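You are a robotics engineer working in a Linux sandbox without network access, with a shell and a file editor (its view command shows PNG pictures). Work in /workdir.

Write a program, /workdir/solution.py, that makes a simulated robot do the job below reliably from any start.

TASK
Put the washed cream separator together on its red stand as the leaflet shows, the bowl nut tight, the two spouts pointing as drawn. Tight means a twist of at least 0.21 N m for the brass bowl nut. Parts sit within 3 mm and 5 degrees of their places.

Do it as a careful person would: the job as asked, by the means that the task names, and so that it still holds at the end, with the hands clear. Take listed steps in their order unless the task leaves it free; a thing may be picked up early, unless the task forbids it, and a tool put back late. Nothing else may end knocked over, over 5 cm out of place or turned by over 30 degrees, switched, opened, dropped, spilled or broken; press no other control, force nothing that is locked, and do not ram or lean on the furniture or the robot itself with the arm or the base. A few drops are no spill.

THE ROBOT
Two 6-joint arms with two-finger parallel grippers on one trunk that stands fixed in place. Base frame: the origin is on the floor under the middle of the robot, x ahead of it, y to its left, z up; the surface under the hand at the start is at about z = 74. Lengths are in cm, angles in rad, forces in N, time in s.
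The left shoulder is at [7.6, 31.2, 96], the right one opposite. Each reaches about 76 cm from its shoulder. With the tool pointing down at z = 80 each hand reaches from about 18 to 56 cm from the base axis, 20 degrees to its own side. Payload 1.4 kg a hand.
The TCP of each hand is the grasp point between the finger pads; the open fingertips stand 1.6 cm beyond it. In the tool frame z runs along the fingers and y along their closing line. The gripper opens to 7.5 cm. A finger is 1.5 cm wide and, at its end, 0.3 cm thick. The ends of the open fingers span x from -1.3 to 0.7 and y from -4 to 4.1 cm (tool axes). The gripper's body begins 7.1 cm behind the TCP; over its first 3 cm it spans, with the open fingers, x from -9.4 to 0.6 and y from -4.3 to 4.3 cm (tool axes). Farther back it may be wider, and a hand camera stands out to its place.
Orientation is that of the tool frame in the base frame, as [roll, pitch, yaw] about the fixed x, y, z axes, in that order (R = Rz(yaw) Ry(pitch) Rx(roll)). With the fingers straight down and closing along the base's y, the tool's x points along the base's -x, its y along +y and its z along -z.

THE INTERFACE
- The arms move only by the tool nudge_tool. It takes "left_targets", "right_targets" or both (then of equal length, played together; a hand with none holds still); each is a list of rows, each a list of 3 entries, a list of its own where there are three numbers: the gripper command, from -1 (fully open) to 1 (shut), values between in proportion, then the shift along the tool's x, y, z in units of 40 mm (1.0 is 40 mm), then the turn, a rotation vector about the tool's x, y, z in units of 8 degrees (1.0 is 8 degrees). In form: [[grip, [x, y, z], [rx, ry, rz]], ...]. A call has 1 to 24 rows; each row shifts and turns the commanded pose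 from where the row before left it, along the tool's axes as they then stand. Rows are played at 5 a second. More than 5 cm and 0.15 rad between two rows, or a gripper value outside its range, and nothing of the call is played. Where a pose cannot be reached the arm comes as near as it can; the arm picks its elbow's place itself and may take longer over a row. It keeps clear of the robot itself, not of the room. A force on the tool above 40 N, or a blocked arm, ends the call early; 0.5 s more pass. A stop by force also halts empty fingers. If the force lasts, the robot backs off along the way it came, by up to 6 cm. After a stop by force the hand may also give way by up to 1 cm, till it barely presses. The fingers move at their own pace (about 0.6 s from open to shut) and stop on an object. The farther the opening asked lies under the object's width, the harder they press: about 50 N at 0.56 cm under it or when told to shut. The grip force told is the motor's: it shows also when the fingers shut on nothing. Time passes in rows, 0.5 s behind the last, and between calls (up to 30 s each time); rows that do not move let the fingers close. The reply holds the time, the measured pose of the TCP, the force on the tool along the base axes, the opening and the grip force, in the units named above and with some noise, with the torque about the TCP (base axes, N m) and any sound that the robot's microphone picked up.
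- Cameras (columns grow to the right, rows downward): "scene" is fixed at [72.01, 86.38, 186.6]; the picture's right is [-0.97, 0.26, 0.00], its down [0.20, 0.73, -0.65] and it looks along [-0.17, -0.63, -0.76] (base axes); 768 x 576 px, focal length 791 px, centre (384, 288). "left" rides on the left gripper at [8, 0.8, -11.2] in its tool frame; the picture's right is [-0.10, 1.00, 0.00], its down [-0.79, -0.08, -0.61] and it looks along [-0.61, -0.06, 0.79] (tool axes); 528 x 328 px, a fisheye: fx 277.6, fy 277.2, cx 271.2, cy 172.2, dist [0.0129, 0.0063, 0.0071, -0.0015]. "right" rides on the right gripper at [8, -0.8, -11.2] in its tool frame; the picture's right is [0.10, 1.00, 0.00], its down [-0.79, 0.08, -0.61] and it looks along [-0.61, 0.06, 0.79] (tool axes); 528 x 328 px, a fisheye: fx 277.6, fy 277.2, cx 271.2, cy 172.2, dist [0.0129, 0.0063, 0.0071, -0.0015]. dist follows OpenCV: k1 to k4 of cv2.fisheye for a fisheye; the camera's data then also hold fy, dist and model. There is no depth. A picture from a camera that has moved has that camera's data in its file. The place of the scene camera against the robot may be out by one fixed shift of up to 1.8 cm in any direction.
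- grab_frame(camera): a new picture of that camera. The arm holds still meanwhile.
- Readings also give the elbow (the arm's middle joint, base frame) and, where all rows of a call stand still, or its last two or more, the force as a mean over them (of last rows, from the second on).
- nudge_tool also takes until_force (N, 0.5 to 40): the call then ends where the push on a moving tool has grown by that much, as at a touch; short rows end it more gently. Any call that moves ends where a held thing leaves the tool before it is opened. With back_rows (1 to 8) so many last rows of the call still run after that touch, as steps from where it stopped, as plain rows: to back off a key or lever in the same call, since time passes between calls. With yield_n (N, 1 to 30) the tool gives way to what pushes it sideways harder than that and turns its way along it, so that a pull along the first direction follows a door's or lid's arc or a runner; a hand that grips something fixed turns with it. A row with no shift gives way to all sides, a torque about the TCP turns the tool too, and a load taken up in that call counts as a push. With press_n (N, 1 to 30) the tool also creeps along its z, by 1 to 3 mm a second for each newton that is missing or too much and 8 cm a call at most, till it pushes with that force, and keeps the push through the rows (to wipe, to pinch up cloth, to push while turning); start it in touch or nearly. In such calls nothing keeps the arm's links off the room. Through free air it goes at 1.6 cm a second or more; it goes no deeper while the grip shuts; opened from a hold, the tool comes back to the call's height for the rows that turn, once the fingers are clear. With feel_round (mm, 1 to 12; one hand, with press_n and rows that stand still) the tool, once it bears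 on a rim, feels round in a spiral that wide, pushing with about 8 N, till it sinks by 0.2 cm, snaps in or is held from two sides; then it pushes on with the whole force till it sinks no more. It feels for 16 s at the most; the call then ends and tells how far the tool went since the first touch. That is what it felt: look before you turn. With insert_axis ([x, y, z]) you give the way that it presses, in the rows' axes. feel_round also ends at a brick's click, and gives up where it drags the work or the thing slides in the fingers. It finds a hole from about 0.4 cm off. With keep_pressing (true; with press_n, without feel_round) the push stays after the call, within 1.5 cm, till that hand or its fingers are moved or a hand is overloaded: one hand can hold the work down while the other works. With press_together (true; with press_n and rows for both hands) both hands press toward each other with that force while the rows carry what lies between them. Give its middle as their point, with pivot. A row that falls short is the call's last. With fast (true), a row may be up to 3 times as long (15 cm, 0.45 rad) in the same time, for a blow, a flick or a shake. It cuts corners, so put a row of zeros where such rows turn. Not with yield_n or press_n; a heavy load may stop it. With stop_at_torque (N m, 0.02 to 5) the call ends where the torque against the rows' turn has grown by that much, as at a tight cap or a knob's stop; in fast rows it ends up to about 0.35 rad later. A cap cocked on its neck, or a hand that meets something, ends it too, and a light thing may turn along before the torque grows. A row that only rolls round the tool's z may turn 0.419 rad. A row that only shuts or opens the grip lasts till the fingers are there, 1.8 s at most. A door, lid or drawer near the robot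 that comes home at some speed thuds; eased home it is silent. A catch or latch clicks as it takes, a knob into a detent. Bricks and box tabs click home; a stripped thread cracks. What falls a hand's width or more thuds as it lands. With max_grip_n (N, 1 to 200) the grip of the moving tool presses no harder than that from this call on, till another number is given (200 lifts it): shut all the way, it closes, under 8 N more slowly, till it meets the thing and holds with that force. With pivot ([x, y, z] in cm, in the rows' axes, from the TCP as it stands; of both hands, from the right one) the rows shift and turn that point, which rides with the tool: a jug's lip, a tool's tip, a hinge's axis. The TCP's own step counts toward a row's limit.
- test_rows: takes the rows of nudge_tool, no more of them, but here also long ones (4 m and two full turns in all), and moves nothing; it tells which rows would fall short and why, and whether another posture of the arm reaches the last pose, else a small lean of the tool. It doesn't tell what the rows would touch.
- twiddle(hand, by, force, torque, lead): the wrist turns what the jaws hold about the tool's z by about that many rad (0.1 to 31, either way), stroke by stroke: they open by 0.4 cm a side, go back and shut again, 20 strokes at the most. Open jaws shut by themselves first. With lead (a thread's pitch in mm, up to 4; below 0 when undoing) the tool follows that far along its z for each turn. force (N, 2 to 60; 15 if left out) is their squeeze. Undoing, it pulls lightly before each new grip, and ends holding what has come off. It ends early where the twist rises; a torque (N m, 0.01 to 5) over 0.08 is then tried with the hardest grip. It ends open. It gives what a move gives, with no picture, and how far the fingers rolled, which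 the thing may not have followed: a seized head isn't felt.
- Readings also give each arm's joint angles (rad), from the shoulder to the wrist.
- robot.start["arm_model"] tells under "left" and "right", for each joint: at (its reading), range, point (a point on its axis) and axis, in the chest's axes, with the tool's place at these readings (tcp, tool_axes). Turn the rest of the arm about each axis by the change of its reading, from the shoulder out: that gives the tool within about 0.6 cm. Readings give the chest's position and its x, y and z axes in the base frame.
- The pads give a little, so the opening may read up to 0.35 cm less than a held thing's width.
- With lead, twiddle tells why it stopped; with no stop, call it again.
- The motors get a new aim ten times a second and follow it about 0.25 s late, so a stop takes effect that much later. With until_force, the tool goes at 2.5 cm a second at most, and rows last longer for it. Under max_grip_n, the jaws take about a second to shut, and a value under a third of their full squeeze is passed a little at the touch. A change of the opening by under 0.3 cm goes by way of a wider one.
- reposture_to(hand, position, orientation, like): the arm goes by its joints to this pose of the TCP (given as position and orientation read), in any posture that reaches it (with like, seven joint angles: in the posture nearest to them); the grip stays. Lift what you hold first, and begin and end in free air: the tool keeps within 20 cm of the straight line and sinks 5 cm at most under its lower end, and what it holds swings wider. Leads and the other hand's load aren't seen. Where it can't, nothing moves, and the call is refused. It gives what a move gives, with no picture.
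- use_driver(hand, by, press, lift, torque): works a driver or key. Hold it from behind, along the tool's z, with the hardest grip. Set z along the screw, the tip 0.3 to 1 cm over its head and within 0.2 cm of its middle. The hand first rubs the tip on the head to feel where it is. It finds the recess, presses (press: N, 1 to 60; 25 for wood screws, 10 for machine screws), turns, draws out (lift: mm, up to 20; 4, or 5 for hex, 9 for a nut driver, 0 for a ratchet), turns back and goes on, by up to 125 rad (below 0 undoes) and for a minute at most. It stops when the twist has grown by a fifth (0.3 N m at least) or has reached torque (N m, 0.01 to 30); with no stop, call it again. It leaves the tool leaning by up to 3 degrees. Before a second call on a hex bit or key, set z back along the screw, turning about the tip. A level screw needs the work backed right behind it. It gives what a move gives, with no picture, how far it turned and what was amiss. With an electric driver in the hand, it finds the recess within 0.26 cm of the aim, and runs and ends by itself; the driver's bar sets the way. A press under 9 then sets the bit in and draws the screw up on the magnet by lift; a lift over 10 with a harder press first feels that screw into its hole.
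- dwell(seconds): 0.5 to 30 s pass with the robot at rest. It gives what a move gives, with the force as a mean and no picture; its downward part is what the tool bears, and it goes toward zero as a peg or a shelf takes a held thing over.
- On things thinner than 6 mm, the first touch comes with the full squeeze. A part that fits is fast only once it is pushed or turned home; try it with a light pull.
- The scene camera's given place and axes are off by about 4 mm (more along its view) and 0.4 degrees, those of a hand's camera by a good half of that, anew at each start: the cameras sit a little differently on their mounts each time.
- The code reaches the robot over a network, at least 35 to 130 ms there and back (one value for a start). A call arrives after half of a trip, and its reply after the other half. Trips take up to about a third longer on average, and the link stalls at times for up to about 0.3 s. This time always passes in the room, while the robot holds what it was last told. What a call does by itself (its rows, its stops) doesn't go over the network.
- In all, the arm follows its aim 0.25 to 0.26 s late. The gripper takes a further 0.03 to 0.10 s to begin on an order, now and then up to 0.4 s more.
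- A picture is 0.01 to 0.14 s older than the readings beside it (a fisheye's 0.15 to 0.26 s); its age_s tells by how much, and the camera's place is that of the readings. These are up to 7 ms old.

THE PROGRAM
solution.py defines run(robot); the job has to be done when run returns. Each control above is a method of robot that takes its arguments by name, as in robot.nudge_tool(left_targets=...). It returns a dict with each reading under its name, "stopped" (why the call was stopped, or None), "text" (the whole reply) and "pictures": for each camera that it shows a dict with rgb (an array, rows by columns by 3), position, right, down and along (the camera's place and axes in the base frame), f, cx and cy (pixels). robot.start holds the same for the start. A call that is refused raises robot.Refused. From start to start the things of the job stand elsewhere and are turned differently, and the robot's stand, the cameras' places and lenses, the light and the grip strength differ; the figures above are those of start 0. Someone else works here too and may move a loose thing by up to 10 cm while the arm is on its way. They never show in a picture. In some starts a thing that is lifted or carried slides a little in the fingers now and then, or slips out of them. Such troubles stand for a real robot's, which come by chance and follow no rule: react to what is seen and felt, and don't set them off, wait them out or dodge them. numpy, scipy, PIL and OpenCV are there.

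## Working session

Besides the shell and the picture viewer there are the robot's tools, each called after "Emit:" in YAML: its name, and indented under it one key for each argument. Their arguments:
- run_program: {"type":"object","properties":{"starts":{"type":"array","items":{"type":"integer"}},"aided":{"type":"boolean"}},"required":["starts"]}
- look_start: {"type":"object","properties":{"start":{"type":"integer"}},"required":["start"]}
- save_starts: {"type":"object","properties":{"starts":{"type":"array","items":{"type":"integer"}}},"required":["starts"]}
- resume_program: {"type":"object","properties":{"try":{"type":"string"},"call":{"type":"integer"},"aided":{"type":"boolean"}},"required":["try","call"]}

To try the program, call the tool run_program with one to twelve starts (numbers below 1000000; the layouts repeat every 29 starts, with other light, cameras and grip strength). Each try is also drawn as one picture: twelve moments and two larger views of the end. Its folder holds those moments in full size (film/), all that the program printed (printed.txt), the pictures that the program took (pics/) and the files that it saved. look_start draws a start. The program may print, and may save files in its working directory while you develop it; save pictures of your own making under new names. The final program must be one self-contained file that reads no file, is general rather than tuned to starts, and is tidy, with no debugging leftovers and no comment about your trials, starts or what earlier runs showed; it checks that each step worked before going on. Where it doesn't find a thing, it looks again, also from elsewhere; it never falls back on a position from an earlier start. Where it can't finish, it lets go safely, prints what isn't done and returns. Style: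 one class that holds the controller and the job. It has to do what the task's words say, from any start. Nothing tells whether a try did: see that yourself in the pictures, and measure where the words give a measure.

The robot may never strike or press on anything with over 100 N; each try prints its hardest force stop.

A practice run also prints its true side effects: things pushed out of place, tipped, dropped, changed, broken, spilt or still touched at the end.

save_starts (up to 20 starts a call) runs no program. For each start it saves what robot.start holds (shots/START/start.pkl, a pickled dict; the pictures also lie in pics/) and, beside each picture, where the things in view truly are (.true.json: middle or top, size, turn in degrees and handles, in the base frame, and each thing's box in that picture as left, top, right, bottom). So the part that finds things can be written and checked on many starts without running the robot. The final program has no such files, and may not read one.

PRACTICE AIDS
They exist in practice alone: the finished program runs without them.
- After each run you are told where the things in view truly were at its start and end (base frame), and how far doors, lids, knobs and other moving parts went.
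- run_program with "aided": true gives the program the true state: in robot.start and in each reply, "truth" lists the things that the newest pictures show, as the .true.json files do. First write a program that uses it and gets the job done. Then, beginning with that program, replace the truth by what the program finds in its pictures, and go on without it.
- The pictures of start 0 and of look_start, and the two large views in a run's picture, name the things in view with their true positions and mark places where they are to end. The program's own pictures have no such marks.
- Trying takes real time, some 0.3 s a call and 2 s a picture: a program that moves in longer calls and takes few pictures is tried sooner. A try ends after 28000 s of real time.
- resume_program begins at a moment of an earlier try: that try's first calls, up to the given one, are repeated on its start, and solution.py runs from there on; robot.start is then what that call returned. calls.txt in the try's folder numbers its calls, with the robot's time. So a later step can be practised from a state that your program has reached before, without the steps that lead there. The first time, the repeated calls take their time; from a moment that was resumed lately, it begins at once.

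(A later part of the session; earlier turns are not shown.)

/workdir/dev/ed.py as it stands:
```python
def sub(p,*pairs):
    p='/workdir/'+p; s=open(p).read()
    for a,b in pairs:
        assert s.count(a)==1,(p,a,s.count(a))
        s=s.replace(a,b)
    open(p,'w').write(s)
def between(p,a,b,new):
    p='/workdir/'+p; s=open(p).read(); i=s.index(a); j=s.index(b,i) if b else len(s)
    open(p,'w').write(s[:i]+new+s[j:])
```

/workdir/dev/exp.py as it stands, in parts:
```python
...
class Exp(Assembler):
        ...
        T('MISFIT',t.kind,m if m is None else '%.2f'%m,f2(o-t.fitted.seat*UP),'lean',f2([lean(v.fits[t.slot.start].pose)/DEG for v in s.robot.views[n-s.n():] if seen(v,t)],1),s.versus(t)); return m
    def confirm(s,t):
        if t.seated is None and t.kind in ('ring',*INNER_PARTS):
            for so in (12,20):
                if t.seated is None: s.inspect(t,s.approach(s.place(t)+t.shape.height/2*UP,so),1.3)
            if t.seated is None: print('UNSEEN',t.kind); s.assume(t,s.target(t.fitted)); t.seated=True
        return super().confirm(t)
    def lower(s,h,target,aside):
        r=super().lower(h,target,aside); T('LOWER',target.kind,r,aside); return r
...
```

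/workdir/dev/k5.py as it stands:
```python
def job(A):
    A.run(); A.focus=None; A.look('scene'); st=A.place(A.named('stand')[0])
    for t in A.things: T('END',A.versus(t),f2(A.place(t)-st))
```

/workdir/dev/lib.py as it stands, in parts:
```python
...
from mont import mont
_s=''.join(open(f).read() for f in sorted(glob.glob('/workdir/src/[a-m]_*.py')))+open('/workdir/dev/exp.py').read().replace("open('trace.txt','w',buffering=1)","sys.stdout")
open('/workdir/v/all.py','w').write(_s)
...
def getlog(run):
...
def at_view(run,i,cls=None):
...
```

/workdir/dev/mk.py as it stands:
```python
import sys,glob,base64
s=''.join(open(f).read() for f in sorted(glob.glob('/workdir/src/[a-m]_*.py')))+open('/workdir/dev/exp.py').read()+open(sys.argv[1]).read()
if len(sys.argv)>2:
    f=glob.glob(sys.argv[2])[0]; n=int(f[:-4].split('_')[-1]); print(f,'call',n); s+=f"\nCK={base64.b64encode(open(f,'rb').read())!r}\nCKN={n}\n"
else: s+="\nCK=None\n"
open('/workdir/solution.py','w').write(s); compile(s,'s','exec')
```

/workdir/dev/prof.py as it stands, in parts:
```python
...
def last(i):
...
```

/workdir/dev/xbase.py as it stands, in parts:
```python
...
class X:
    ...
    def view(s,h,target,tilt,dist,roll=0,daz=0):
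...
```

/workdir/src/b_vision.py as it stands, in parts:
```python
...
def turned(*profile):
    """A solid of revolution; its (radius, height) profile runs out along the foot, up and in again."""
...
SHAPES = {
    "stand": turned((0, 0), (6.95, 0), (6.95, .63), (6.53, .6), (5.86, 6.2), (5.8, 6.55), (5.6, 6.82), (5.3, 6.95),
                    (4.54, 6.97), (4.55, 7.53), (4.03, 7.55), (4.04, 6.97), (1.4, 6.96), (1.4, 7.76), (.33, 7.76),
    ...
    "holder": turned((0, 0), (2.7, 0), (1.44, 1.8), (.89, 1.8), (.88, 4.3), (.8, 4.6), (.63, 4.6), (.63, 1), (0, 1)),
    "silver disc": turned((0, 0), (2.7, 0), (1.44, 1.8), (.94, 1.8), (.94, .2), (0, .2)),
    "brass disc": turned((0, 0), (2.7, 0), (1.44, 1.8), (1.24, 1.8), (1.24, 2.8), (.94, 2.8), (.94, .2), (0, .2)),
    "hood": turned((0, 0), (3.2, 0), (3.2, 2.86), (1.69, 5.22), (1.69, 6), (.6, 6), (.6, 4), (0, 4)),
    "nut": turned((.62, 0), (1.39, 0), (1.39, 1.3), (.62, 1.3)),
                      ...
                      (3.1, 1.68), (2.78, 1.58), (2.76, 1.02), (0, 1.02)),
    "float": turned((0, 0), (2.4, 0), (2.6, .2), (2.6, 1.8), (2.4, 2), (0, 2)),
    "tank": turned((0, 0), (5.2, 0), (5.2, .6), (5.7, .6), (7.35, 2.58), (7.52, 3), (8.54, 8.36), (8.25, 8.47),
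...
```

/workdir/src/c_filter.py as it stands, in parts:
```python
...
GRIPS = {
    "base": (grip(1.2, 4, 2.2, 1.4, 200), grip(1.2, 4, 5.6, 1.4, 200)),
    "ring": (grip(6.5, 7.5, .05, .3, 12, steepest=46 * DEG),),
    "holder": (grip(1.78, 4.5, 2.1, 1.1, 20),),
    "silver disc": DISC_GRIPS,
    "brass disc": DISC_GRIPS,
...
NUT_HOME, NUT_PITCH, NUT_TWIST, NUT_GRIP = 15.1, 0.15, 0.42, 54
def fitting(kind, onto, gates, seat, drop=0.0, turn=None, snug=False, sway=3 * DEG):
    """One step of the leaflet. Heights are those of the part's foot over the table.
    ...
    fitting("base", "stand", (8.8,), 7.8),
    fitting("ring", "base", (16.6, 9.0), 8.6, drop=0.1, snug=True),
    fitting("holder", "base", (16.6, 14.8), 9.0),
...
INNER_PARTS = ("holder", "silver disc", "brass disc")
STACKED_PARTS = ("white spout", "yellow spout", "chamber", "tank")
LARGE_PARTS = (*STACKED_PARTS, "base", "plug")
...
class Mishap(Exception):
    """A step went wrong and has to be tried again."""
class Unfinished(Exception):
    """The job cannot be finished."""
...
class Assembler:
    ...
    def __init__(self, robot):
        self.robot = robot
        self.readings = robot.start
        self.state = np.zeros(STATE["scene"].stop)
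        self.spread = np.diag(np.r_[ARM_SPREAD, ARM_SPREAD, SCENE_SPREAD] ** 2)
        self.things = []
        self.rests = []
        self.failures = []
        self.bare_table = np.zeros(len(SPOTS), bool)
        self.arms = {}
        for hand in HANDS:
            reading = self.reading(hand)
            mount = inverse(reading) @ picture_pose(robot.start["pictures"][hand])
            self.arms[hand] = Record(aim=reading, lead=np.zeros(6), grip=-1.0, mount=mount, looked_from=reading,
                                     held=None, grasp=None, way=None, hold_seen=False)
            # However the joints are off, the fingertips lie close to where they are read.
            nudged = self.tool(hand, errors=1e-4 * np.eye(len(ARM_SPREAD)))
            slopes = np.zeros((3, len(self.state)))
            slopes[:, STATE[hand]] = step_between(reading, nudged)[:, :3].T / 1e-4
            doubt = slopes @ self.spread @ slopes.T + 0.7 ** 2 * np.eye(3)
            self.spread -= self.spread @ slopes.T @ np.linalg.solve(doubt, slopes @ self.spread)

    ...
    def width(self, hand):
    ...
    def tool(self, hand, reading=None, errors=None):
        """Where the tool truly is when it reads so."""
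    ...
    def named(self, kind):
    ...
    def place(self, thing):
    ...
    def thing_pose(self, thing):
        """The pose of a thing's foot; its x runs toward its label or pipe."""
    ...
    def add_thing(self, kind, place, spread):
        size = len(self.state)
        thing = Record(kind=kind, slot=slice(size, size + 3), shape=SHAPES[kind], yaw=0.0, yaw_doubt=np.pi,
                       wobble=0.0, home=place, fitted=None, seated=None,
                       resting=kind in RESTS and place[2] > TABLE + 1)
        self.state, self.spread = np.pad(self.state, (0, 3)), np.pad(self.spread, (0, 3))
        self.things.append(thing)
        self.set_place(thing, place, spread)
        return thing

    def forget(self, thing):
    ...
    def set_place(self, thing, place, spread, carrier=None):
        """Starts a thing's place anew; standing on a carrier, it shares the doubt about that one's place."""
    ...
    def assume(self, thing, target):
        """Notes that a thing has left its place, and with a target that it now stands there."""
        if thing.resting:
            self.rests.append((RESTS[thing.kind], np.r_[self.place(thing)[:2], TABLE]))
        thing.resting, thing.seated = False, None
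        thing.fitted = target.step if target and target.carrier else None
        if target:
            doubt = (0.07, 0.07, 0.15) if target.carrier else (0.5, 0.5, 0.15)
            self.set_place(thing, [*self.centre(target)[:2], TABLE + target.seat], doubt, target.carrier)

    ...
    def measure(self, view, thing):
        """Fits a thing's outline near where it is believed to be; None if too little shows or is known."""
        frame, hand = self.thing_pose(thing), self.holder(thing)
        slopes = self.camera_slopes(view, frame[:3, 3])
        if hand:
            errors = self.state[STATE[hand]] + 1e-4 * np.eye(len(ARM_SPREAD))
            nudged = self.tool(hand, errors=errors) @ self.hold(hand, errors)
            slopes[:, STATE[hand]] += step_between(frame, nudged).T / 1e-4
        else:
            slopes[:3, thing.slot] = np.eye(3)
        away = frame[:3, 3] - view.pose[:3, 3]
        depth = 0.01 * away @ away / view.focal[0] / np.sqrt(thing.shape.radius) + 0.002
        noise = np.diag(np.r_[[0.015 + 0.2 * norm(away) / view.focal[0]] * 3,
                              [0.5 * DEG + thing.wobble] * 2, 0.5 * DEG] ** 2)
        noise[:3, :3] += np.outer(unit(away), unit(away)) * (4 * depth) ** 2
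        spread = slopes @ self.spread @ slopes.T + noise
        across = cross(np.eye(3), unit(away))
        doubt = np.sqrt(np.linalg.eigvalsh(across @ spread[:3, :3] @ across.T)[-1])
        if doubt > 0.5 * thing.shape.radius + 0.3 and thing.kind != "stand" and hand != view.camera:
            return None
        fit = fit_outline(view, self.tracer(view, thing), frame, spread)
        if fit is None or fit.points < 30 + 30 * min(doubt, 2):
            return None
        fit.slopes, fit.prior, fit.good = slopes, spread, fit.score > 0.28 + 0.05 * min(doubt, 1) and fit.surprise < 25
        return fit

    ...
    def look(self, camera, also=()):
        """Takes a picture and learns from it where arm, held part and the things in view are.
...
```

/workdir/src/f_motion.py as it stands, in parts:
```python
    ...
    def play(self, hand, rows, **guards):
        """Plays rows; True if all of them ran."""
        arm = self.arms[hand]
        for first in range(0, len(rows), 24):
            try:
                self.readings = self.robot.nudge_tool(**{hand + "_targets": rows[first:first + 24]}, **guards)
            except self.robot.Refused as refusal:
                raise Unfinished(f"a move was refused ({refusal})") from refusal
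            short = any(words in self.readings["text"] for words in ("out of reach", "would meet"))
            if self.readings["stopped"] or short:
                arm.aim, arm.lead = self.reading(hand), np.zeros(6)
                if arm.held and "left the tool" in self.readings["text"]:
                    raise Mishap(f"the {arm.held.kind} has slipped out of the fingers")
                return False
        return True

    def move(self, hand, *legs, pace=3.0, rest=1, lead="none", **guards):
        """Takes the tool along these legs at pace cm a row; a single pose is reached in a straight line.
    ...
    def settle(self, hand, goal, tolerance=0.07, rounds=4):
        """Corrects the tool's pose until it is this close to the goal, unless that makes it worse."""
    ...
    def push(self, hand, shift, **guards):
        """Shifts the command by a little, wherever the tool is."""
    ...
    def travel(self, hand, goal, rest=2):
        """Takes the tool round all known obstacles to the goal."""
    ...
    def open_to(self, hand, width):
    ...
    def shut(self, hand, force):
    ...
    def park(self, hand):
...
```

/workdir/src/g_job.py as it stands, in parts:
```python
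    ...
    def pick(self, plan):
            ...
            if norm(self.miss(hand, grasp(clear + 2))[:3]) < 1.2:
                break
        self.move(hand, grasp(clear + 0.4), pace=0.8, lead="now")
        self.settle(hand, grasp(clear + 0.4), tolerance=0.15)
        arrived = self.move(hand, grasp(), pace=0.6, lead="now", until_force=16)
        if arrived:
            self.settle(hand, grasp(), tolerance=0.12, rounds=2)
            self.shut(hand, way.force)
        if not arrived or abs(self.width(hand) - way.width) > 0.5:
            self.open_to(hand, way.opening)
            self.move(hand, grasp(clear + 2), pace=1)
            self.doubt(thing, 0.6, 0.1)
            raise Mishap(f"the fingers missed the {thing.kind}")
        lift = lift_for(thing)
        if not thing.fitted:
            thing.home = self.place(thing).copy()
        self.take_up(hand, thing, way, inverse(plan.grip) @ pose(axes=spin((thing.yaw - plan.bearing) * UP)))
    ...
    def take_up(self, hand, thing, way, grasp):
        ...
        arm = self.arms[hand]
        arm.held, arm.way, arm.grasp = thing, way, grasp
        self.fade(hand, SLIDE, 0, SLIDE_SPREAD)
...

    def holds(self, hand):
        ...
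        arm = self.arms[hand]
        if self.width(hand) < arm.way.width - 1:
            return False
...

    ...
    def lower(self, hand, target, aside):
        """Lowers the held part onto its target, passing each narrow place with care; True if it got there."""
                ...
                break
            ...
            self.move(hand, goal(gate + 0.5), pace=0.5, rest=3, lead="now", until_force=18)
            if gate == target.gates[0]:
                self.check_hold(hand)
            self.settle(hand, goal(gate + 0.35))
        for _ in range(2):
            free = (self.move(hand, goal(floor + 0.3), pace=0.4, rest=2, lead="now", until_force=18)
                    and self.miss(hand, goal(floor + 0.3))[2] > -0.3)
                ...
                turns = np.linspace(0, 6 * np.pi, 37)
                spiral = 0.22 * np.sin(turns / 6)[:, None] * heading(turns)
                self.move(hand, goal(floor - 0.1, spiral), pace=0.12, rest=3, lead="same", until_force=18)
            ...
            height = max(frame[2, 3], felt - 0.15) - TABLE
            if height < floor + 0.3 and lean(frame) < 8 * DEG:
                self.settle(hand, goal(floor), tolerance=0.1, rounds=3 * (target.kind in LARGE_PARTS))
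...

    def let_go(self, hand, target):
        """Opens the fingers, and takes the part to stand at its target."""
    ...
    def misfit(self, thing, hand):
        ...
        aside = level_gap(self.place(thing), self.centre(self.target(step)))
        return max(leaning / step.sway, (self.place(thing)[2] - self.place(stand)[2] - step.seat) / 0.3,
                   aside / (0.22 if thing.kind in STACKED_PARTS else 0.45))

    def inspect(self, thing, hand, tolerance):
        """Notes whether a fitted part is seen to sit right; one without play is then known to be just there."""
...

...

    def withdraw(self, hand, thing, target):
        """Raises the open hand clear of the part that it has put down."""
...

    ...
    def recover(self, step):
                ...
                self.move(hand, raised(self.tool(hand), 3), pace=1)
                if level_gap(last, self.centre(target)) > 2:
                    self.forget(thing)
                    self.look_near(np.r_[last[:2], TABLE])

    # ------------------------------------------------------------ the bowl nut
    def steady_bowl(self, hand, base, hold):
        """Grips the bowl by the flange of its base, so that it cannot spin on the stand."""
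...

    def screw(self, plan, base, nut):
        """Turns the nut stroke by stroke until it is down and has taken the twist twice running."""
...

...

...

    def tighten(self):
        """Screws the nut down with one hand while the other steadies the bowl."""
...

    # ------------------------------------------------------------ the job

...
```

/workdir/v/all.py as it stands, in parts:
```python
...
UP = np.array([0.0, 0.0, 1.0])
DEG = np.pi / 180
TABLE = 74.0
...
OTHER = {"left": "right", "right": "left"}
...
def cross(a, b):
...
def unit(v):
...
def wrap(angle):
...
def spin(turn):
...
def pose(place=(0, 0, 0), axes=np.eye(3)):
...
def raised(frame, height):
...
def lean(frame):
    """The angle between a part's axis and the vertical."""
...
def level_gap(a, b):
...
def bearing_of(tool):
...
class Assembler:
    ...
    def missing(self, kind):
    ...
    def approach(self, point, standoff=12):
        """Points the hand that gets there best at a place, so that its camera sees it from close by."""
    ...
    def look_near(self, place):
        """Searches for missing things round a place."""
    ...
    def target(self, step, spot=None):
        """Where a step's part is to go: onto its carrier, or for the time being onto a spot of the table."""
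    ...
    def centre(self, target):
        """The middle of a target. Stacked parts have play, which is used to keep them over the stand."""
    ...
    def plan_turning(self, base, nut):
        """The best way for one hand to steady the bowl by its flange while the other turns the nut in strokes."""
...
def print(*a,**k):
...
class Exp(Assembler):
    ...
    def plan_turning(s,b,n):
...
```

```bash
cd /workdir/dev; cat ../v/b1.txt ../v/b2.txt | tail -12; python bundle2.py | head -28; grep -h "MISFIT" ../runs/026*/trace.txt | awk '{print $2,$3,$4}' | sort | tr '\n' ';' | cut -c1-2500; grep -h " shut " ../runs/02[4-6]*/trace.txt | grep -o " w[0-9.]* g[0-9]*" | sort | uniq -c | awk '{printf "%s %s x%s; ",$2,$3,$1}' | cut -c1-3000
```

```text
026_start25 110
026_start3 196
026_start12 225
025_start0 253
026_start21 81
025_start35 147
025_start6 211
024_start18 265
stand 391
    (0,0) (6.95-0.05,0)* (6.95-0.06,0.63+0.05)* (6.53-0.07,0.6-0.01)* (5.86-0.14,6.2) (5.8-0.09,6.55) (5.6,6.82) (5.3,6.95) (4.54,6.97)* (4.55-0.06,7.53-0.03)* (4.03-0.05,7.55-0.08)* (4.04-0.08,6.97-0.05)* (1.4-0.06,6.96-0.03)* (1.4,7.76-0.05)* (0.33-0.01,7.76-0.05)* (0.33,8.5) (0.24,8.72) (0,8.8)
base 350
    (0,0) (3.5+0.00,0)* (3.5+0.01,0.83+0.03)* (2.8-0.02,0.82+0.02)* (2.8-0.01,1.19+0.04)* (0.6-0.01,1.2+0.05)* (0.6+0.01,8.26) (0.41-0.02,8.81+0.02)* (0.31+0.00,8.81+0.01)* (0.31,7)* (0,7)
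ring 200
    (2.9-0.01,0.02-0.00)* (3.25+0.00,0.02-0.04)* (3.25+0.00,0.46-0.04)* (2.9-0.00,0.46-0.04)*
holder 156
    (0,0) (2.7-0.02,0)* (1.44-0.01,1.8+0.01)* (0.89-0.01,1.8-0.01)* (0.88+0.01,4.3) (0.8-0.00,4.6+0.01)* (0.63-0.01,4.6-0.00)* (0.63,1)* (0,1)
silver disc 601
    (0,0) (2.7-0.00,0)* (1.44+0.02,1.8+0.03)* (0.94-0.02,1.8+0.02)* (0.94,0.2)* (0,0.2)
brass disc 238
    (0,0) (2.7-0.02,0)* (1.44-0.01,1.8+0.01)* (1.24+0.01,1.8+0.01)* (1.24+0.01,2.8-0.02)* (0.94-0.00,2.8-0.01)* (0.94,0.2)* (0,0.2)
hood 326
    (0,0) (3.2+0.01,0)* (3.2-0.00,2.86+0.07) (1.69-0.00,5.22-0.04) (1.69-0.00,6-0.01)* (0.6-0.01,6-0.01)* (0.6,4)* (0,4)
nut 3
    (0.62,0)* (1.39,0)* (1.39+0.01,1.3-0.03)* (0.62,1.3)*
white spout 177
    (4.7,0)* (5-0.00,0)* (5+0.00,4.55+0.01)* (5.8-0.01,4.55+0.02)* (5.8-0.00,6.6+0.01)* (5.5-0.03,6.6+0.01)* (5.5-0.00,4.8+0.00)* (4.2-0.02,4.8)* (4.2+0.00,5.45-0.00)* (3.9-0.02,5.5+0.01)* (3.9+0.00,4.5-0.01)* (4.7,4.5)*
yellow spout 198
    (2.6+0.00,0)* (5.2-0.02,0)* (5.2,0.62+0.01)* (5.8-0.02,0.62+0.01)* (5.79-0.02,4+0.00)* (5.46-0.05,4-0.00)* (5.48-0.00,0.9-0.02)* (2.9-0.01,0.92)* (2.9-0.00,1.5-0.00)* (2.6-0.03,1.5-0.01)*
chamber 430
    (0,0) (5.2-0.01,0)* (5.2,0.62+0.01)* (5.8-0.04,0.62-0.00)* (5.8-0.01,3.58-0.04)* (5.46-0.05,3.58-0.02)* (5.46-0.04,1.02-0.02)* (3.1-0.01,1.02)* (3.1+0.00,1.68+0.00)* (2.78-0.02,1.58-0.05)* (2.76-0.04,1.02-0.01)* (0,1.02)
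float 218
    (0,0) (2.4+0.01,0)* (2.6-0.06,0.2)* (2.6+0.02,1.8-0.11)* (2.4,2)* (0,2)
tank 61
    (0,0) (5.2+0.12,0)* (5.2,0.6)* (5.7+0.03,0.6-0.03)* (7.35,2.58) (7.52-0.00,3) (8.54-0.01,8.36-0.04)* (8.25-0.01,8.47-0.04)* (7.24,3.07) (7.07,2.69) (5.44,1.05)* (1.1,1.05)* (1.1,2.85)* (0.72,2.85)* (0.6,2.6) (0.6,0.9)* (0,0.9)
plug 9
    (0,0) (0.55,0)* (0.55-0.01,7.6)* (1.08-0.04,7.6)* (1.08-0.01,9.5+0.04)* (0,9.5)
base 0.41 (-0.01;base 0.52 (-0.03;base 0.57 (-0.06;base 0.72 (-0.25;brass disc 0.26;brass disc 0.37;brass disc 0.40;chamber 0.33 (-0.00;chamber 0.46 (-0.14;float 0.78 (0.25;float 0.82 (0.26;holder 0.44 (-0.09;holder 0.71 (-0.15;holder 0.93 (-0.29;hood 0.40 (-0.04;hood 0.47 (-0.01;hood 0.54 (-0.04;nut 0.39 (0.03;nut 0.43 (0.07;nut 0.68 (-0.19;plug 0.54 (-0.09;plug None (0.34;plug None (0.34;plug None (0.34;ring 0.27 (-0.00;ring 0.78 (-0.03;ring 0.89 (-0.04;ring 1.17 (0.03;ring 1.42 (0.01;ring 1.74 (0.28;silver disc 0.38;silver disc 0.40;silver disc 0.42;silver disc 0.43;silver disc 0.45;silver disc 0.54;silver disc 0.54;silver disc 0.55;silver disc 0.56;silver disc 0.59;silver disc 0.61;silver disc 0.63;silver disc 0.67;silver disc 0.78;silver disc 0.78;silver disc 0.85;silver disc 0.94;silver disc 0.95;silver disc 1.02;silver disc 1.55;silver disc 1.90;silver disc None;tank 0.67 (0.04;tank 0.95 (0.21;white spout 0.40;white spout 0.93;white spout 1.05;yellow spout 0.27;yellow spout 0.35;
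w0.0 g33 x1; w0.0 g38 x1; w0.0 g39 x2; w0.0 g42 x1; w0.01 g38 x1; w0.01 g39 x1; w0.17 g58 x1; w0.24 g50 x1; w0.25 g59 x1; w0.26 g50 x1; w0.27 g49 x1; w0.27 g50 x1; w0.27 g58 x1; w0.27 g59 x1; w0.28 g58 x1; w0.28 g60 x1; w0.3 g58 x1; w0.3 g59 x1; w0.31 g59 x1; w0.32 g50 x1; w0.32 g51 x1; w0.33 g51 x1; w0.34 g50 x1; w0.34 g51 x1; w0.35 g50 x1; w0.36 g49 x1; w0.37 g49 x1; w0.37 g59 x2; w0.39 g51 x1; w0.42 g59 x1; w0.48 g50 x1; w0.5 g49 x1; w0.52 g50 x1; w1.07 g59 x1; w1.11 g26 x1; w1.11 g27 x1; w1.11 g50 x1; w1.12 g26 x1; w1.12 g51 x1; w1.14 g25 x1; w1.14 g29 x1; w1.14 g51 x1; w1.15 g25 x1; w1.17 g24 x1; w1.7 g18 x1; w1.71 g18 x1; w1.73 g12 x1; w1.73 g17 x1; w2.08 g22 x1; w2.08 g23 x1; w2.08 g24 x1; w2.09 g20 x1; w2.09 g22 x1; w2.1 g22 x1; w2.11 g20 x1; w2.11 g23 x2; w2.13 g21 x1; w2.78 g50 x1; w2.79 g50 x1; w2.79 g51 x4; w2.79 g54 x1; w2.79 g59 x2; w2.8 g51 x7; w2.8 g53 x1; w2.8 g54 x2; w2.8 g59 x2; w2.81 g50 x1; w2.81 g51 x2; w2.81 g53 x4; w2.81 g54 x3; w2.81 g58 x4; w2.81 g59 x4; w2.82 g50 x8; w2.82 g51 x5; w2.82 g52 x1; w2.82 g53 x14; w2.82 g54 x11; w2.82 g59 x3; w2.83 g17 x1; w2.83 g50 x4; w2.83 g51 x5; w2.83 g52 x1; w2.83 g53 x8; w2.83 g54 x11; w2.83 g58 x3; w2.83 g59 x1; w2.84 g50 x2; w2.84 g51 x6; w2.84 g52 x2; w2.84 g53 x11; w2.84 g54 x13; w2.84 g58 x3; w2.84 g59 x3; w2.85 g50 x4; w2.85 g51 x5; w2.85 g53 x12; w2.85 g54 x4; w2.85 g58 x1; w2.85 g59 x1; w2.86 g50 x2; w2.86 g51 x3; w2.86 g52 x1; w2.86 g53 x6; w2.86 g54 x5; w2.86 g58 x4; w2.86 g59 x3; w2.87 g18 x1; w2.87 g19 x1; w2.87 g50 x5; w2.87 g51 x8; w2.87 g52 x1; w2.87 g53 x1; w2.87 g54 x2; w2.87 g58 x2; w2.87 g59 x2; w2.88 g16 x1; w2.88 g50 x1; w2.88 g51 x7; w2.88 g52 x2; w2.88 g53 x4; w2.88 g59 x5; w2.89 g17 x1; w2.89 g50 x4; w2.89 g52 x4; w2.89 g54 x2; w2.89 g58 x2; w2.89 g59 x4; w2.9 g50 x2; w2.9 g51 x2; w2.9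 g52 x1; w2.9 g53 x2; w2.9 g54 x2; w2.9 g58 x1; w2.91 g16 x1; w2.91 g18 x1; w2.91 g50 x3; w2.91 g51 x1; w2.91 g53 x1; w2.91 g59 x3; w2.92 g50 x1; w2.92 g51 x2; w2.92 g53 x3; w2.93 g16 x2; w2.94 g16 x1; w3.01 g54 x1; w3.13 g53 x1; w3.18 g54 x1; w3.19 g53 x2; w3.2 g53 x2; w3.22 g53 x2; w3.23 g24 x1; w3.23 g53 x2; w3.23 g54 x1; w3.25 g53 x1; w3.29 g54 x1; w3.32 g24 x1; w3.33 g20 x1; w3.33 g21 x1; w3.34 g22 x1; w3.39 g21 x1; w5.02 g15 x1; w5.04 g9 x1; w5.06 g12 x2; w5.06 g13 x1; w5.08 g13 x1; w5.09 g14 x1; w5.1 g14 x1; w5.21 g13 x1; w5.22 g12 x1; w5.22 g14 x1; w5.23 g14 x2; w5.24 g13 x1; w5.25 g13 x1; w5.25 g8 x1; w5.26 g10 x1; w5.26 g12 x1; w5.26 g13 x1; w5.27 g12 x1; w5.27 g13 x1; w5.27 g14 x1; w5.28 g10 x1; w5.28 g14 x1; w5.29 g13 x2; w5.3 g12 x1; w5.3 g13 x1; w5.31 g13 x1; w5.32 g7 x1; w6.26 g57 x1; w6.29 g57 x1; w6.3 g57 x1; w6.31 g20 x1; w6.31 g22 x1; w6.34 g25 x2; w6.37 g12 x1; w6.39 g13 x1; w6.4 g13 x1; w6.41 g14 x2; w6.42 g14 x1; w6.44 g7 x2; w6.47 g7 x1; w6.48 g12 x1; w6.49 g10 x2; w6.51 g13 x1; w6.51 g9 x1; w6.52 g12 x1; w6.52 g13 x1; w6.55 g12 x1; w6.56 g12 x1; w6.69 g50 x1; w6.69 g58 x1; w6.71 g53 x1; w6.71 g54 x1; w6.72 g50 x1; w6.73 g50 x1; w6.8 g9 x1; w6.83 g54 x1; w6.
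```

```bash
cd /workdir/dev; python - <<'E'
from ed import *
sub('src/c_filter.py',
('''        noise[:3, :3] += np.outer(unit(away), unit(away)) * (4 * depth) ** 2
''','''        noise[:3, :3] += np.outer(unit(away), unit(away)) * (4 * depth) ** 2
        if hand == view.camera:  # a slender part hardly shows how it swings toward the camera
            _, hinge, _, tcp = view.hands[hand][0][:3].T
            slender = max(thing.shape.height / thing.shape.radius - 3, 0)
            swing = 0.7 * DEG * slender * np.r_[cross(hinge, frame[:3, 3] - tcp), hinge]
            noise += np.outer(swing, swing)
'''),
("held=None, grasp=None, way=None, hold_seen=False)","held=None, grasp=None, way=None, hold_seen=False, emptied=False)"),
("wobble=0.0, home=place, fitted=None, seated=None,","wobble=0.0, home=place, fitted=None, seated=None, guided=False, tries=0,"),
('''fitting("ring", "base", (16.6, 9.0), 8.6, drop=0.1, snug=True)''','''fitting("ring", "base", (16.6, 9.0), 8.6, snug=True)'''),
("thing.resting, thing.seated = False, None","thing.resting, thing.seated, thing.guided = False, None, False"),
)
sub('src/f_motion.py',
('''                if arm.held and "left the tool" in self.readings["text"]:
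''','''                if arm.held and "left the tool" in self.readings["text"]:
                    arm.emptied = True
'''))
sub('src/g_job.py',
("if not arrived or abs(self.width(hand) - way.width) > 0.5:","if not arrived or not -0.45 < self.width(hand) - way.width < 0.28:"),
("arm.held, arm.way, arm.grasp = thing, way, grasp","arm.held, arm.way, arm.grasp, arm.emptied = thing, way, grasp, False"),
("if self.width(hand) < arm.way.width - 1:","if arm.emptied or self.width(hand) < arm.way.width - 1:"),
("            if gate == target.gates[0]:","            if gate == target.gates[0] or target.kind in LARGE_PARTS:"),
('''        for _ in range(2):
            free =''','''        for width in (0.28, 0.45):
            free ='''),
("spiral = 0.22 *","spiral = width *"),
("if height < floor + 0.3 and lean(frame) < 8 * DEG:","if height < floor + 0.3 and lean(frame) < (1.8 if target.snug and width < 0.4 else 8) * DEG:"),
('''        return max(leaning / step.sway, (self.place(thing)[2] - self.place(stand)[2] - step.seat) / 0.3,
                   aside / (0.22 if thing.kind in STACKED_PARTS else 0.45))
''','''        misfit = max(leaning / step.sway, (self.place(thing)[2] - self.place(stand)[2] - step.seat) / 0.3,
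                     aside / (0.22 if thing.kind in STACKED_PARTS else 0.45))
        return misfit / (2.5 if thing.kind in INNER_PARTS else 1)  # their outlines run into each other
'''),
)
between('src/g_job.py','    def inspect(','    def withdraw(','''    def inspect(self, thing, hand):
        """Notes whether a fitted part sits right; one without play is then known to be just there."""
        misfit = self.misfit(thing, hand)
        if misfit is not None:
            seated = bool(misfit < 1 + 0.2 * thing.tries)
        else:
            seated = True if thing.guided and thing.kind in INNER_PARTS else None
        if seated and thing.kind not in STACKED_PARTS:
            self.assume(thing, self.target(thing.fitted))
        thing.seated = seated

    def lies_about(self, thing, place):
        """Searches the table round a place for a part that is not seen; True if it is found there."""
        self.forget(thing)
        self.look_near(np.r_[place[:2], TABLE])
        return not self.missing(thing.kind)

    def confirm(self, thing):
        """Whether a fitted part sits right. One not yet seen is looked at from afar, and searched for if it is gone."""
        for standoff in (12, 20):
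            if thing.seated is None:
                self.inspect(thing, self.approach(self.place(thing) + thing.shape.height / 2 * UP, standoff))
        if thing.seated is None:
            if self.lies_about(thing, self.place(thing)) or not thing.guided:
                raise Mishap(f"the {thing.kind} is not seen in its seat")
            self.things.append(thing)
            thing.seated = True
        return thing.seated

    def put(self, hand, target):
        """Brings the held part to its target and lets go; where it is caught, it tries a little to each side."""
        thing = self.arms[hand].held
        for aside in ((0, 0), (0, 0), (0.15, 0), (-0.15, 0), (0, 0.15), (0, -0.15)):
            if self.lower(hand, target, aside):
                self.let_go(hand, target)
                if thing.fitted:
                    thing.guided = True
                    self.inspect(thing, hand)
                    thing.tries += 1
                return self.withdraw(hand, thing, target)
            rise = TABLE + target.gates[0] + 2 - self.thing_pose(thing)[2, 3]
            self.move(hand, raised(self.tool(hand), rise), pace=0.8)
        raise Mishap(f"the {thing.kind} does not go in")

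''')
sub('src/g_job.py',
('''                if level_gap(last, self.centre(target)) > 2:
                    self.forget(thing)
                    self.look_near(np.r_[last[:2], TABLE])
''','''                if not self.lies_about(thing, last) and level_gap(last, self.centre(target)) < 3:
                    self.things.append(thing)  # it may have fallen into its seat
'''))
between('src/g_job.py','    def screw(','    def tighten(','''    def nut_rise(self, base, nut):
        """How far the nut still is above the hood."""
        return self.place(nut)[2] - self.place(base)[2] + base.fitted.seat - NUT_HOME

    def screw(self, plan, base, nut):
        """Turns the nut stroke by stroke until it is down and has taken the twist twice running.

        The bowl can rock on the stand, so the strokes keep to the axis that was seen before the first.
        """
        hand, way, stops, higher = plan.hand, GRIPS["nut"][0], 0, 0.0

        def on_nut(shares, height=0.0):
            turns = plan.start - np.asarray(shares, float)[..., None] * plan.stroke
            return pose(self.place(nut) + (height + higher) * UP, spin(turns * UP)) @ plan.grip

        self.arms[hand].grip = 1 - way.opening / 3.75
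        self.travel(hand, on_nut(0, 3), rest=3)
        self.look(hand)
        self.move(hand, on_nut(0), pace=0.6, rest=3, lead="now", until_force=18)
        self.look(hand)
        for _ in range(int(11 * 2 * np.pi / plan.stroke)):
            self.settle(hand, on_nut(0), tolerance=0.2, rounds=1)
            self.shut(hand, NUT_GRIP)
            if not -0.4 < self.width(hand) - way.width < 0.7 or higher > 0.5:
                raise Mishap("the fingers missed the nut")
            if self.width(hand) > way.width + 0.2:  # they are on the hood's neck
                self.open_to(hand, way.opening)
                higher += 0.15
                continue
            self.move(hand, on_nut(np.linspace(0, 1, 13), -0.2), rest=2, lead="now", stop_at_torque=NUT_TWIST)
            twisted = "torque" in (self.readings["stopped"] or "")
            done = wrap(plan.start - bearing_of(self.tool(hand))) / plan.stroke
            self.open_to(hand, way.opening)
            self.state[nut.slot] -= min(NUT_PITCH * done * plan.stroke / (2 * np.pi), self.nut_rise(base, nut)) * UP
            self.move(hand, on_nut(np.linspace(done, 0, 13)), rest=3)
            stops = stops + 1 if twisted and self.nut_rise(base, nut) < 0.5 else 0
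            if stops == 2:
                return
        raise Mishap("the nut does not come tight")

''')
between('src/g_job.py','    def tighten(','    # ------------------------------------------------------------ the job','''    def release_bowl(self, turner, steadier):
        self.open_to(turner, 6)
        self.move(turner, raised(self.tool(turner), 3), pace=1)
        self.park(turner)
        self.push(steadier, 0.5 * UP)
        self.open_to(steadier, 7.5)
        self.move(steadier, self.tool(steadier) @ pose(-6 * UP), pace=0.8, rest=3, lead="now")

    def tighten(self):
        """Screws the nut down with one hand while the other steadies the bowl."""
        base, nut = self.named("base")[0], self.named("nut")[0]
        for _ in range(3):
            plan = self.plan_turning(base, nut)
            turner, steadier = plan.hand, OTHER[plan.hand]
            try:
                self.park(turner)
                self.steady_bowl(steadier, base, plan.hold)
                self.screw(plan, base, nut)
                tight = True
            except Mishap as mishap:
                print(f"Trying again: {mishap}.")
                tight = False
            self.release_bowl(turner, steadier)
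            self.set_place(nut, np.r_[self.place(base)[:2], self.place(nut)[2]], (0.1, 0.1, 0.25), base)
            self.look(steadier)
            if tight and self.nut_rise(base, nut) < 0.35:
                return
        raise Unfinished("the bowl nut could not be tightened")

''')
E
cat ../v/b1.txt ../v/b2.txt | tail -12; python bundle2.py | head -28
```

```text
026_start25 110
026_start3 196
026_start12 225
025_start0 253
025_start12 302
026_start21 81
025_start35 147
025_start6 211
024_start18 265
024_start26 319
stand 393
    (0,0) (6.95-0.03,0)* (6.95-0.05,0.63+0.04)* (6.53-0.08,0.6-0.03)* (5.86-0.09,6.2) (5.8-0.06,6.55) (5.6,6.82) (5.3,6.95) (4.54-0.04,6.97-0.03)* (4.55-0.03,7.53-0.06)* (4.03-0.05,7.55-0.06)* (4.04-0.06,6.97-0.04)* (1.4-0.05,6.96-0.03)* (1.4+0.00,7.76-0.03)* (0.33,7.76-0.04)* (0.33,8.5) (0.24,8.72) (0,8.8)
base 328
    (0,0) (3.5+0.00,0)* (3.5+0.01,0.83+0.02)* (2.8-0.02,0.82+0.01)* (2.8-0.01,1.19+0.03)* (0.6-0.01,1.2+0.04)* (0.6+0.00,8.26) (0.41-0.02,8.81+0.02)* (0.31+0.00,8.81+0.01)* (0.31,7)* (0,7)
ring 198
    (2.9-0.01,0.02+0.01)* (3.25-0.00,0.02-0.02)* (3.25+0.00,0.46-0.03)* (2.9-0.01,0.46-0.03)*
holder 147
    (0,0) (2.7-0.01,0)* (1.44-0.01,1.8+0.01)* (0.89-0.00,1.8-0.01)* (0.88+0.01,4.3) (0.8-0.00,4.6+0.01)* (0.63-0.01,4.6+0.00)* (0.63,1)* (0,1)
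silver disc 550
    (0,0) (2.7-0.00,0)* (1.44+0.02,1.8+0.03)* (0.94-0.02,1.8+0.02)* (0.94,0.2)* (0,0.2)
brass disc 222
    (0,0) (2.7-0.02,0)* (1.44-0.01,1.8+0.01)* (1.24+0.01,1.8+0.01)* (1.24+0.01,2.8-0.02)* (0.94+0.00,2.8-0.01)* (0.94,0.2)* (0,0.2)
hood 318
    (0,0) (3.2+0.01,0)* (3.2-0.00,2.86+0.07) (1.69-0.00,5.22-0.05) (1.69-0.01,6-0.01)* (0.6-0.01,6-0.01)* (0.6,4)* (0,4)
nut 3
    (0.62,0)* (1.39,0)* (1.39+0.01,1.3-0.04)* (0.62,1.3)*
white spout 147
    (4.7,0)* (5-0.00,0)* (5+0.00,4.55-0.00)* (5.8-0.02,4.55+0.02)* (5.8-0.01,6.6+0.01)* (5.5-0.04,6.6+0.00)* (5.5-0.01,4.8-0.00)* (4.2-0.02,4.8)* (4.2-0.00,5.45-0.00)* (3.9-0.02,5.5+0.00)* (3.9+0.00,4.5-0.01)* (4.7,4.5)*
yellow spout 174
    (2.6,0)* (5.2-0.02,0)* (5.2,0.62+0.01)* (5.8-0.02,0.62+0.01)* (5.79-0.01,4+0.01)* (5.46-0.03,4-0.01)* (5.48+0.01,0.9-0.02)* (2.9-0.01,0.92)* (2.9+0.00,1.5+0.01)* (2.6-0.03,1.5-0.02)*
chamber 396
    (0,0) (5.2-0.02,0)* (5.2,0.62+0.03)* (5.8-0.04,0.62+0.00)* (5.8-0.01,3.58-0.02)* (5.46-0.03,3.58-0.01)* (5.46-0.03,1.02-0.01)* (3.1-0.01,1.02)* (3.1+0.00,1.68+0.01)* (2.78-0.01,1.58-0.04)* (2.76-0.03,1.02+0.00)* (0,1.02)
float 217
    (0,0) (2.4+0.02,0)* (2.6-0.06,0.2-0.08)* (2.6+0.01,1.8-0.07)* (2.4+0.01,2-0.03)* (0,2)
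tank 55
    (0,0) (5.2+0.14,0)* (5.2,0.6)* (5.7,0.6-0.04)* (7.35,2.58) (7.52+0.00,3) (8.54+0.00,8.36-0.04)* (8.25-0.00,8.47-0.03)* (7.24,3.07) (7.07,2.69) (5.44,1.05)* (1.1,1.05)* (1.1,2.85)* (0.72,2.85)* (0.6,2.6) (0.6,0.9)* (0,0.9)
plug 9
    (0,0) (0.55,0)* (0.55-0.01,7.6)* (1.08-0.03,7.6)* (1.08-0.01,9.5+0.03)* (0,9.5)
```

```bash
cd /workdir/dev; python - <<'E'
from ed import *
sub('src/g_job.py',('''            stops = stops + 1 if twisted and self.nut_rise(base, nut) < 0.5 else 0
            if stops == 2:
''','''            stops = stops + 1 if twisted else 0
            if stops >= (2 if self.nut_rise(base, nut) < 0.5 else 4):
'''))
between('dev/exp.py','    def confirm(s,t):','    def lower(','')
E
sleep 25; cat ../v/b2.txt | tail -1; python bundle2.py | head -38
```

```text
024_start5 344
stand 376
    (0,0) (6.95-0.03,0)* (6.95-0.03,0.63+0.06)* (6.53-0.07,0.6-0.01)* (5.86-0.07,6.2) (5.8-0.03,6.55) (5.6,6.82) (5.3,6.95) (4.54-0.03,6.97-0.00)* (4.55-0.02,7.53-0.04)* (4.03-0.04,7.55+0.00)* (4.04-0.03,6.97+0.01)* (1.4,6.96-0.00)* (1.4+0.00,7.76-0.02)* (0.33,7.76)* (0.33,8.5) (0.24,8.72) (0,8.8)
base 307
    (0,0) (3.5+0.00,0)* (3.5+0.01,0.83+0.00)* (2.8-0.02,0.82-0.01)* (2.8-0.01,1.19+0.01)* (0.6-0.01,1.2+0.01)* (0.6+0.00,8.26) (0.41-0.02,8.81+0.01)* (0.31+0.00,8.81+0.01)* (0.31,7)* (0,7)
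ring 188
    (2.9-0.00,0.02+0.02)* (3.25+0.01,0.02-0.01)* (3.25+0.00,0.46-0.02)* (2.9-0.00,0.46-0.02)*
holder 115
    (0,0) (2.7-0.01,0)* (1.44-0.01,1.8+0.01)* (0.89-0.00,1.8-0.01)* (0.88+0.01,4.3) (0.8+0.00,4.6+0.02)* (0.63-0.02,4.6+0.00)* (0.63,1)* (0,1)
silver disc 439
    (0,0) (2.7-0.00,0)* (1.44+0.02,1.8+0.03)* (0.94-0.02,1.8+0.03)* (0.94,0.2)* (0,0.2)
brass disc 170
    (0,0) (2.7-0.01,0)* (1.44-0.01,1.8+0.01)* (1.24+0.01,1.8+0.01)* (1.24+0.01,2.8-0.01)* (0.94+0.00,2.8-0.01)* (0.94,0.2)* (0,0.2)
hood 288
    (0,0) (3.2+0.01,0)* (3.2-0.00,2.86+0.07) (1.69-0.00,5.22-0.04) (1.69-0.01,6-0.01)* (0.6-0.01,6-0.00)* (0.6,4)* (0,4)
nut 3
    (0.62,0)* (1.39,0)* (1.39+0.01,1.3-0.03)* (0.62,1.3)*
white spout 145
    (4.7,0)* (5-0.00,0)* (5+0.00,4.55-0.01)* (5.8-0.02,4.55+0.02)* (5.8-0.01,6.6+0.01)* (5.5-0.04,6.6+0.00)* (5.5-0.01,4.8)* (4.2-0.02,4.8)* (4.2-0.00,5.45-0.00)* (3.9-0.02,5.5-0.01)* (3.9+0.00,4.5-0.01)* (4.7,4.5)*
yellow spout 146
    (2.6,0)* (5.2-0.01,0)* (5.2,0.62+0.05)* (5.8-0.02,0.62+0.00)* (5.79-0.01,4+0.01)* (5.46-0.02,4-0.00)* (5.48,0.9-0.01)* (2.9,0.92)* (2.9+0.00,1.5+0.01)* (2.6-0.03,1.5-0.02)*
chamber 346
    (0,0) (5.2-0.03,0)* (5.2,0.62+0.04)* (5.8-0.03,0.62+0.01)* (5.8+0.00,3.58-0.00)* (5.46-0.02,3.58+0.01)* (5.46-0.01,1.02+0.00)* (3.1-0.01,1.02)* (3.1+0.01,1.68+0.02)* (2.78+0.00,1.58-0.02)* (2.76-0.01,1.02+0.02)* (0,1.02)
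float 207
    (0,0) (2.4-0.03,0)* (2.6-0.06,0.2-0.04)* (2.6+0.00,1.8-0.02)* (2.4+0.02,2+0.01)* (0,2)
tank 54
    (0,0) (5.2+0.15,0)* (5.2,0.6)* (5.7+0.04,0.6-0.03)* (7.35,2.58) (7.52-0.00,3) (8.54-0.00,8.36-0.03)* (8.25-0.01,8.47-0.02)* (7.24,3.07) (7.07,2.69) (5.44,1.05)* (1.1,1.05)* (1.1,2.85)* (0.72,2.85)* (0.6,2.6) (0.6,0.9)* (0,0.9)
plug 9
    (0,0) (0.55,0)* (0.55-0.01,7.6)* (1.08-0.03,7.6)* (1.08-0.01,9.5+0.03)* (0,9.5)
('026_start25', 'stand', (np.float64(48.0), np.float64(-2.0), np.float64(74.0))) [ 0.04 -0.01  0.03]
('026_start3', 'stand', (np.float64(53.0), np.float64(3.0), np.float64(74.0))) [ 0.04 -0.02 -0.02]
('026_start12', 'stand', (np.float64(58.1), np.float64(7.9), np.float64(74.0))) [-0.04  0.07  0.01]
('026_start21', 'stand', (np.float64(53.0), np.float64(8.0), np.float64(74.0))) [ 0.02  0.02 -0.01]
('025_start35', 'stand', (np.float64(58.1), np.float64(8.0), np.float64(74.0))) [-0.05 -0.02  0.01]
('025_start6', 'stand', (np.float64(58.0), np.float64(8.0), np.float64(74.0))) [-0.01 -0.01  0.01]
('024_start18', 'stand', (np.float64(43.2), np.float64(-38.9), np.float64(74.0))) [-0.01  0.03 -0.03]
('024_start26', 'stand', (np.float64(39.7), np.float64(-35.4), np.float64(74.0))) [-0.05  0.03  0.01]
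('024_start5', 'stand', (np.float64(48.0), np.float64(3.0), np.float64(74.0))) [ 0.   -0.01 -0.  ]
```

```bash
cd /workdir/dev; python - <<'E'
from ed import *
between('src/b_vision.py','    "stand": turned(','    "base"','''    "stand": turned((0, 0), (6.9, 0), (6.9, .68), (6.46, .6), (5.78, 6.2), (5.74, 6.55), (5.56, 6.82), (5.26, 6.95),
                    (4.5, 6.97), (4.51, 7.5), (3.99, 7.53), (4, 6.98), (1.4, 6.97), (1.4, 7.76), (.33, 7.76),
                    (.33, 8.5), (.24, 8.72), (0, 8.8)),
''')
sub('src/b_vision.py',("(3.2, 2.86), (1.69, 5.22)","(3.2, 2.94), (1.69, 5.18)"),
('"silver disc": turned((0, 0), (2.7, 0), (1.44, 1.8), (.94, 1.8), (.94, .2)','"silver disc": turned((0, 0), (2.7, 0), (1.46, 1.83), (.92, 1.83), (.92, .2)'),
("(2.4, 0), (2.6, .2), (2.6, 1.8), (2.4, 2)","(2.38, 0), (2.57, .17), (2.6, 1.79), (2.42, 2)"))
E
python -m pyflakes --version; python -m pylint --version; python mk.py k5.py; python - <<'E'
from lib import *
import io,contextlib
for run,i in (('026_start25',780),('026_start25',91),('026_start25',361)):
    L=getlog(run)
    while L[i][0]!='grab_frame': i-=1
    A,c=at_view(run,i); v=A.look(c); print(i,c,{t.kind:round(v.fits[t.slot.start].score,2) for t in A.things if v.fits.get(t.slot.start)})
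E
```

```text
780 scene {'stand': np.float64(0.5), 'yellow spout': np.float64(0.72), 'tank': np.float64(0.68), 'white spout': np.float64(0.61)}
91 right {'stand': np.float64(0.41), 'chamber': np.float64(0.69), 'silver disc': np.float64(0.55), 'white spout': np.float64(0.58), 'plug': np.float64(0.56), 'hood': np.float64(0.43), 'base': np.float64(0.62), 'ring': np.float64(0.55)}
360 left {'stand': np.float64(0.51), 'chamber': np.float64(0.46), 'tank': np.float64(0.76), 'plug': np.float64(0.51), 'hood': np.float64(0.63), 'base': np.float64(0.5)}
python3.13: No module named pyflakes
python3.13: No module named pylint
```

```bash
cd /workdir/dev; cat > lint.py <<'E'
import ast,sys,glob,builtins,symtable,re
src=''.join(open(f).read() for f in sorted(glob.glob('/workdir/src/[a-m]_*.py')))
top=symtable.symtable(src,'s','exec'); G={s.get_name() for s in top.get_symbols() if s.is_assigned() or s.is_imported() or s.is_namespace()}|set(dir(builtins))
def walk(t):
    for s in t.get_symbols():
        if s.is_global() and s.is_referenced() and s.get_name() not in G: print('undefined',s.get_name(),'in',t.get_name())
        if t.get_type()=='function' and s.is_local() and not s.is_referenced() and not s.get_name().startswith(('_','.')) and not any(s.get_name() in [x.get_name() for x in c.get_symbols()] for c in t.get_children()): print('unused',s.get_name(),'in',t.get_name())
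    for c in t.get_children(): walk(c)
walk(top)
T=ast.parse(src); cls=[n for n in T.body if isinstance(n,ast.ClassDef) and n.name=='Assembler'][0]
M={f.name:f for f in cls.body if isinstance(f,ast.FunctionDef)}; F={f.name:f for f in T.body if isinstance(f,ast.FunctionDef)}
attrs={n.attr for n in ast.walk(cls) if isinstance(n,ast.Attribute) and isinstance(n.ctx,ast.Store)}
for n in ast.walk(T):
    if isinstance(n,ast.Attribute) and isinstance(n.value,ast.Name) and n.value.id=='self' and n.attr not in M and n.attr not in attrs: print('no attr',n.attr,n.lineno)
    if isinstance(n,ast.Call):
        f=None;off=0
        if isinstance(n.func,ast.Attribute) and isinstance(n.func.value,ast.Name) and n.func.value.id in('self','twin','later'): f=M.get(n.func.attr); off=1
        elif isinstance(n.func,ast.Name): f=F.get(n.func.id)
        if f and not any(isinstance(a,ast.Starred) for a in n.args):
            names=[a.arg for a in f.args.args][off:]; need=len(names)-len(f.args.defaults); kw=[k.arg for k in n.keywords if k.arg]
            if (len(n.args)>len(names) and not f.args.vararg) or any(x not in kw for x in names[len(n.args):need]) or (not f.args.kwarg and any(k not in names+[a.arg for a in f.args.kwonlyargs] for k in kw)): print('bad call',f.name,n.lineno)
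for name in [*M,*F,*[t.id for n in T.body if isinstance(n,ast.Assign) for x in n.targets for t in ast.walk(x) if isinstance(t,ast.Name)]]:
    if len(re.findall(r'\b'+name+r'\b',src))<2: print('never used',name)
for i,l in enumerate(src.split('\n')):
    if len(l)>120: print('long',i+1,l.strip()[:50])
print('lines',src.count('\n'))
E
python lint.py; cp -r ../src ../v/src_bak5; python mk.py k5.py
```

```text
unused opening in arm_spheres
unused shoulder in arm_spheres
unused elbow in arm_spheres
unused xx in make_view
unused xy in make_view
unused yy in make_view
unused view in colour_share
unused colours in colour_share
unused points in colour_share
unused tips in grip_poses
unused aside in grip_poses
unused kind in named
unused thing in forget
unused self in behind_arms
unused but in hidden
unused sinks in sight_held
unused also in look
unused wishes in approach
unused but in gaps
unused nut in plan_turning
unused self in around
unused step in set_down
never used __init__
never used turned_about
long 390 profile = np.vstack([shape.profile[shape.rims[rims
lines 1920
```

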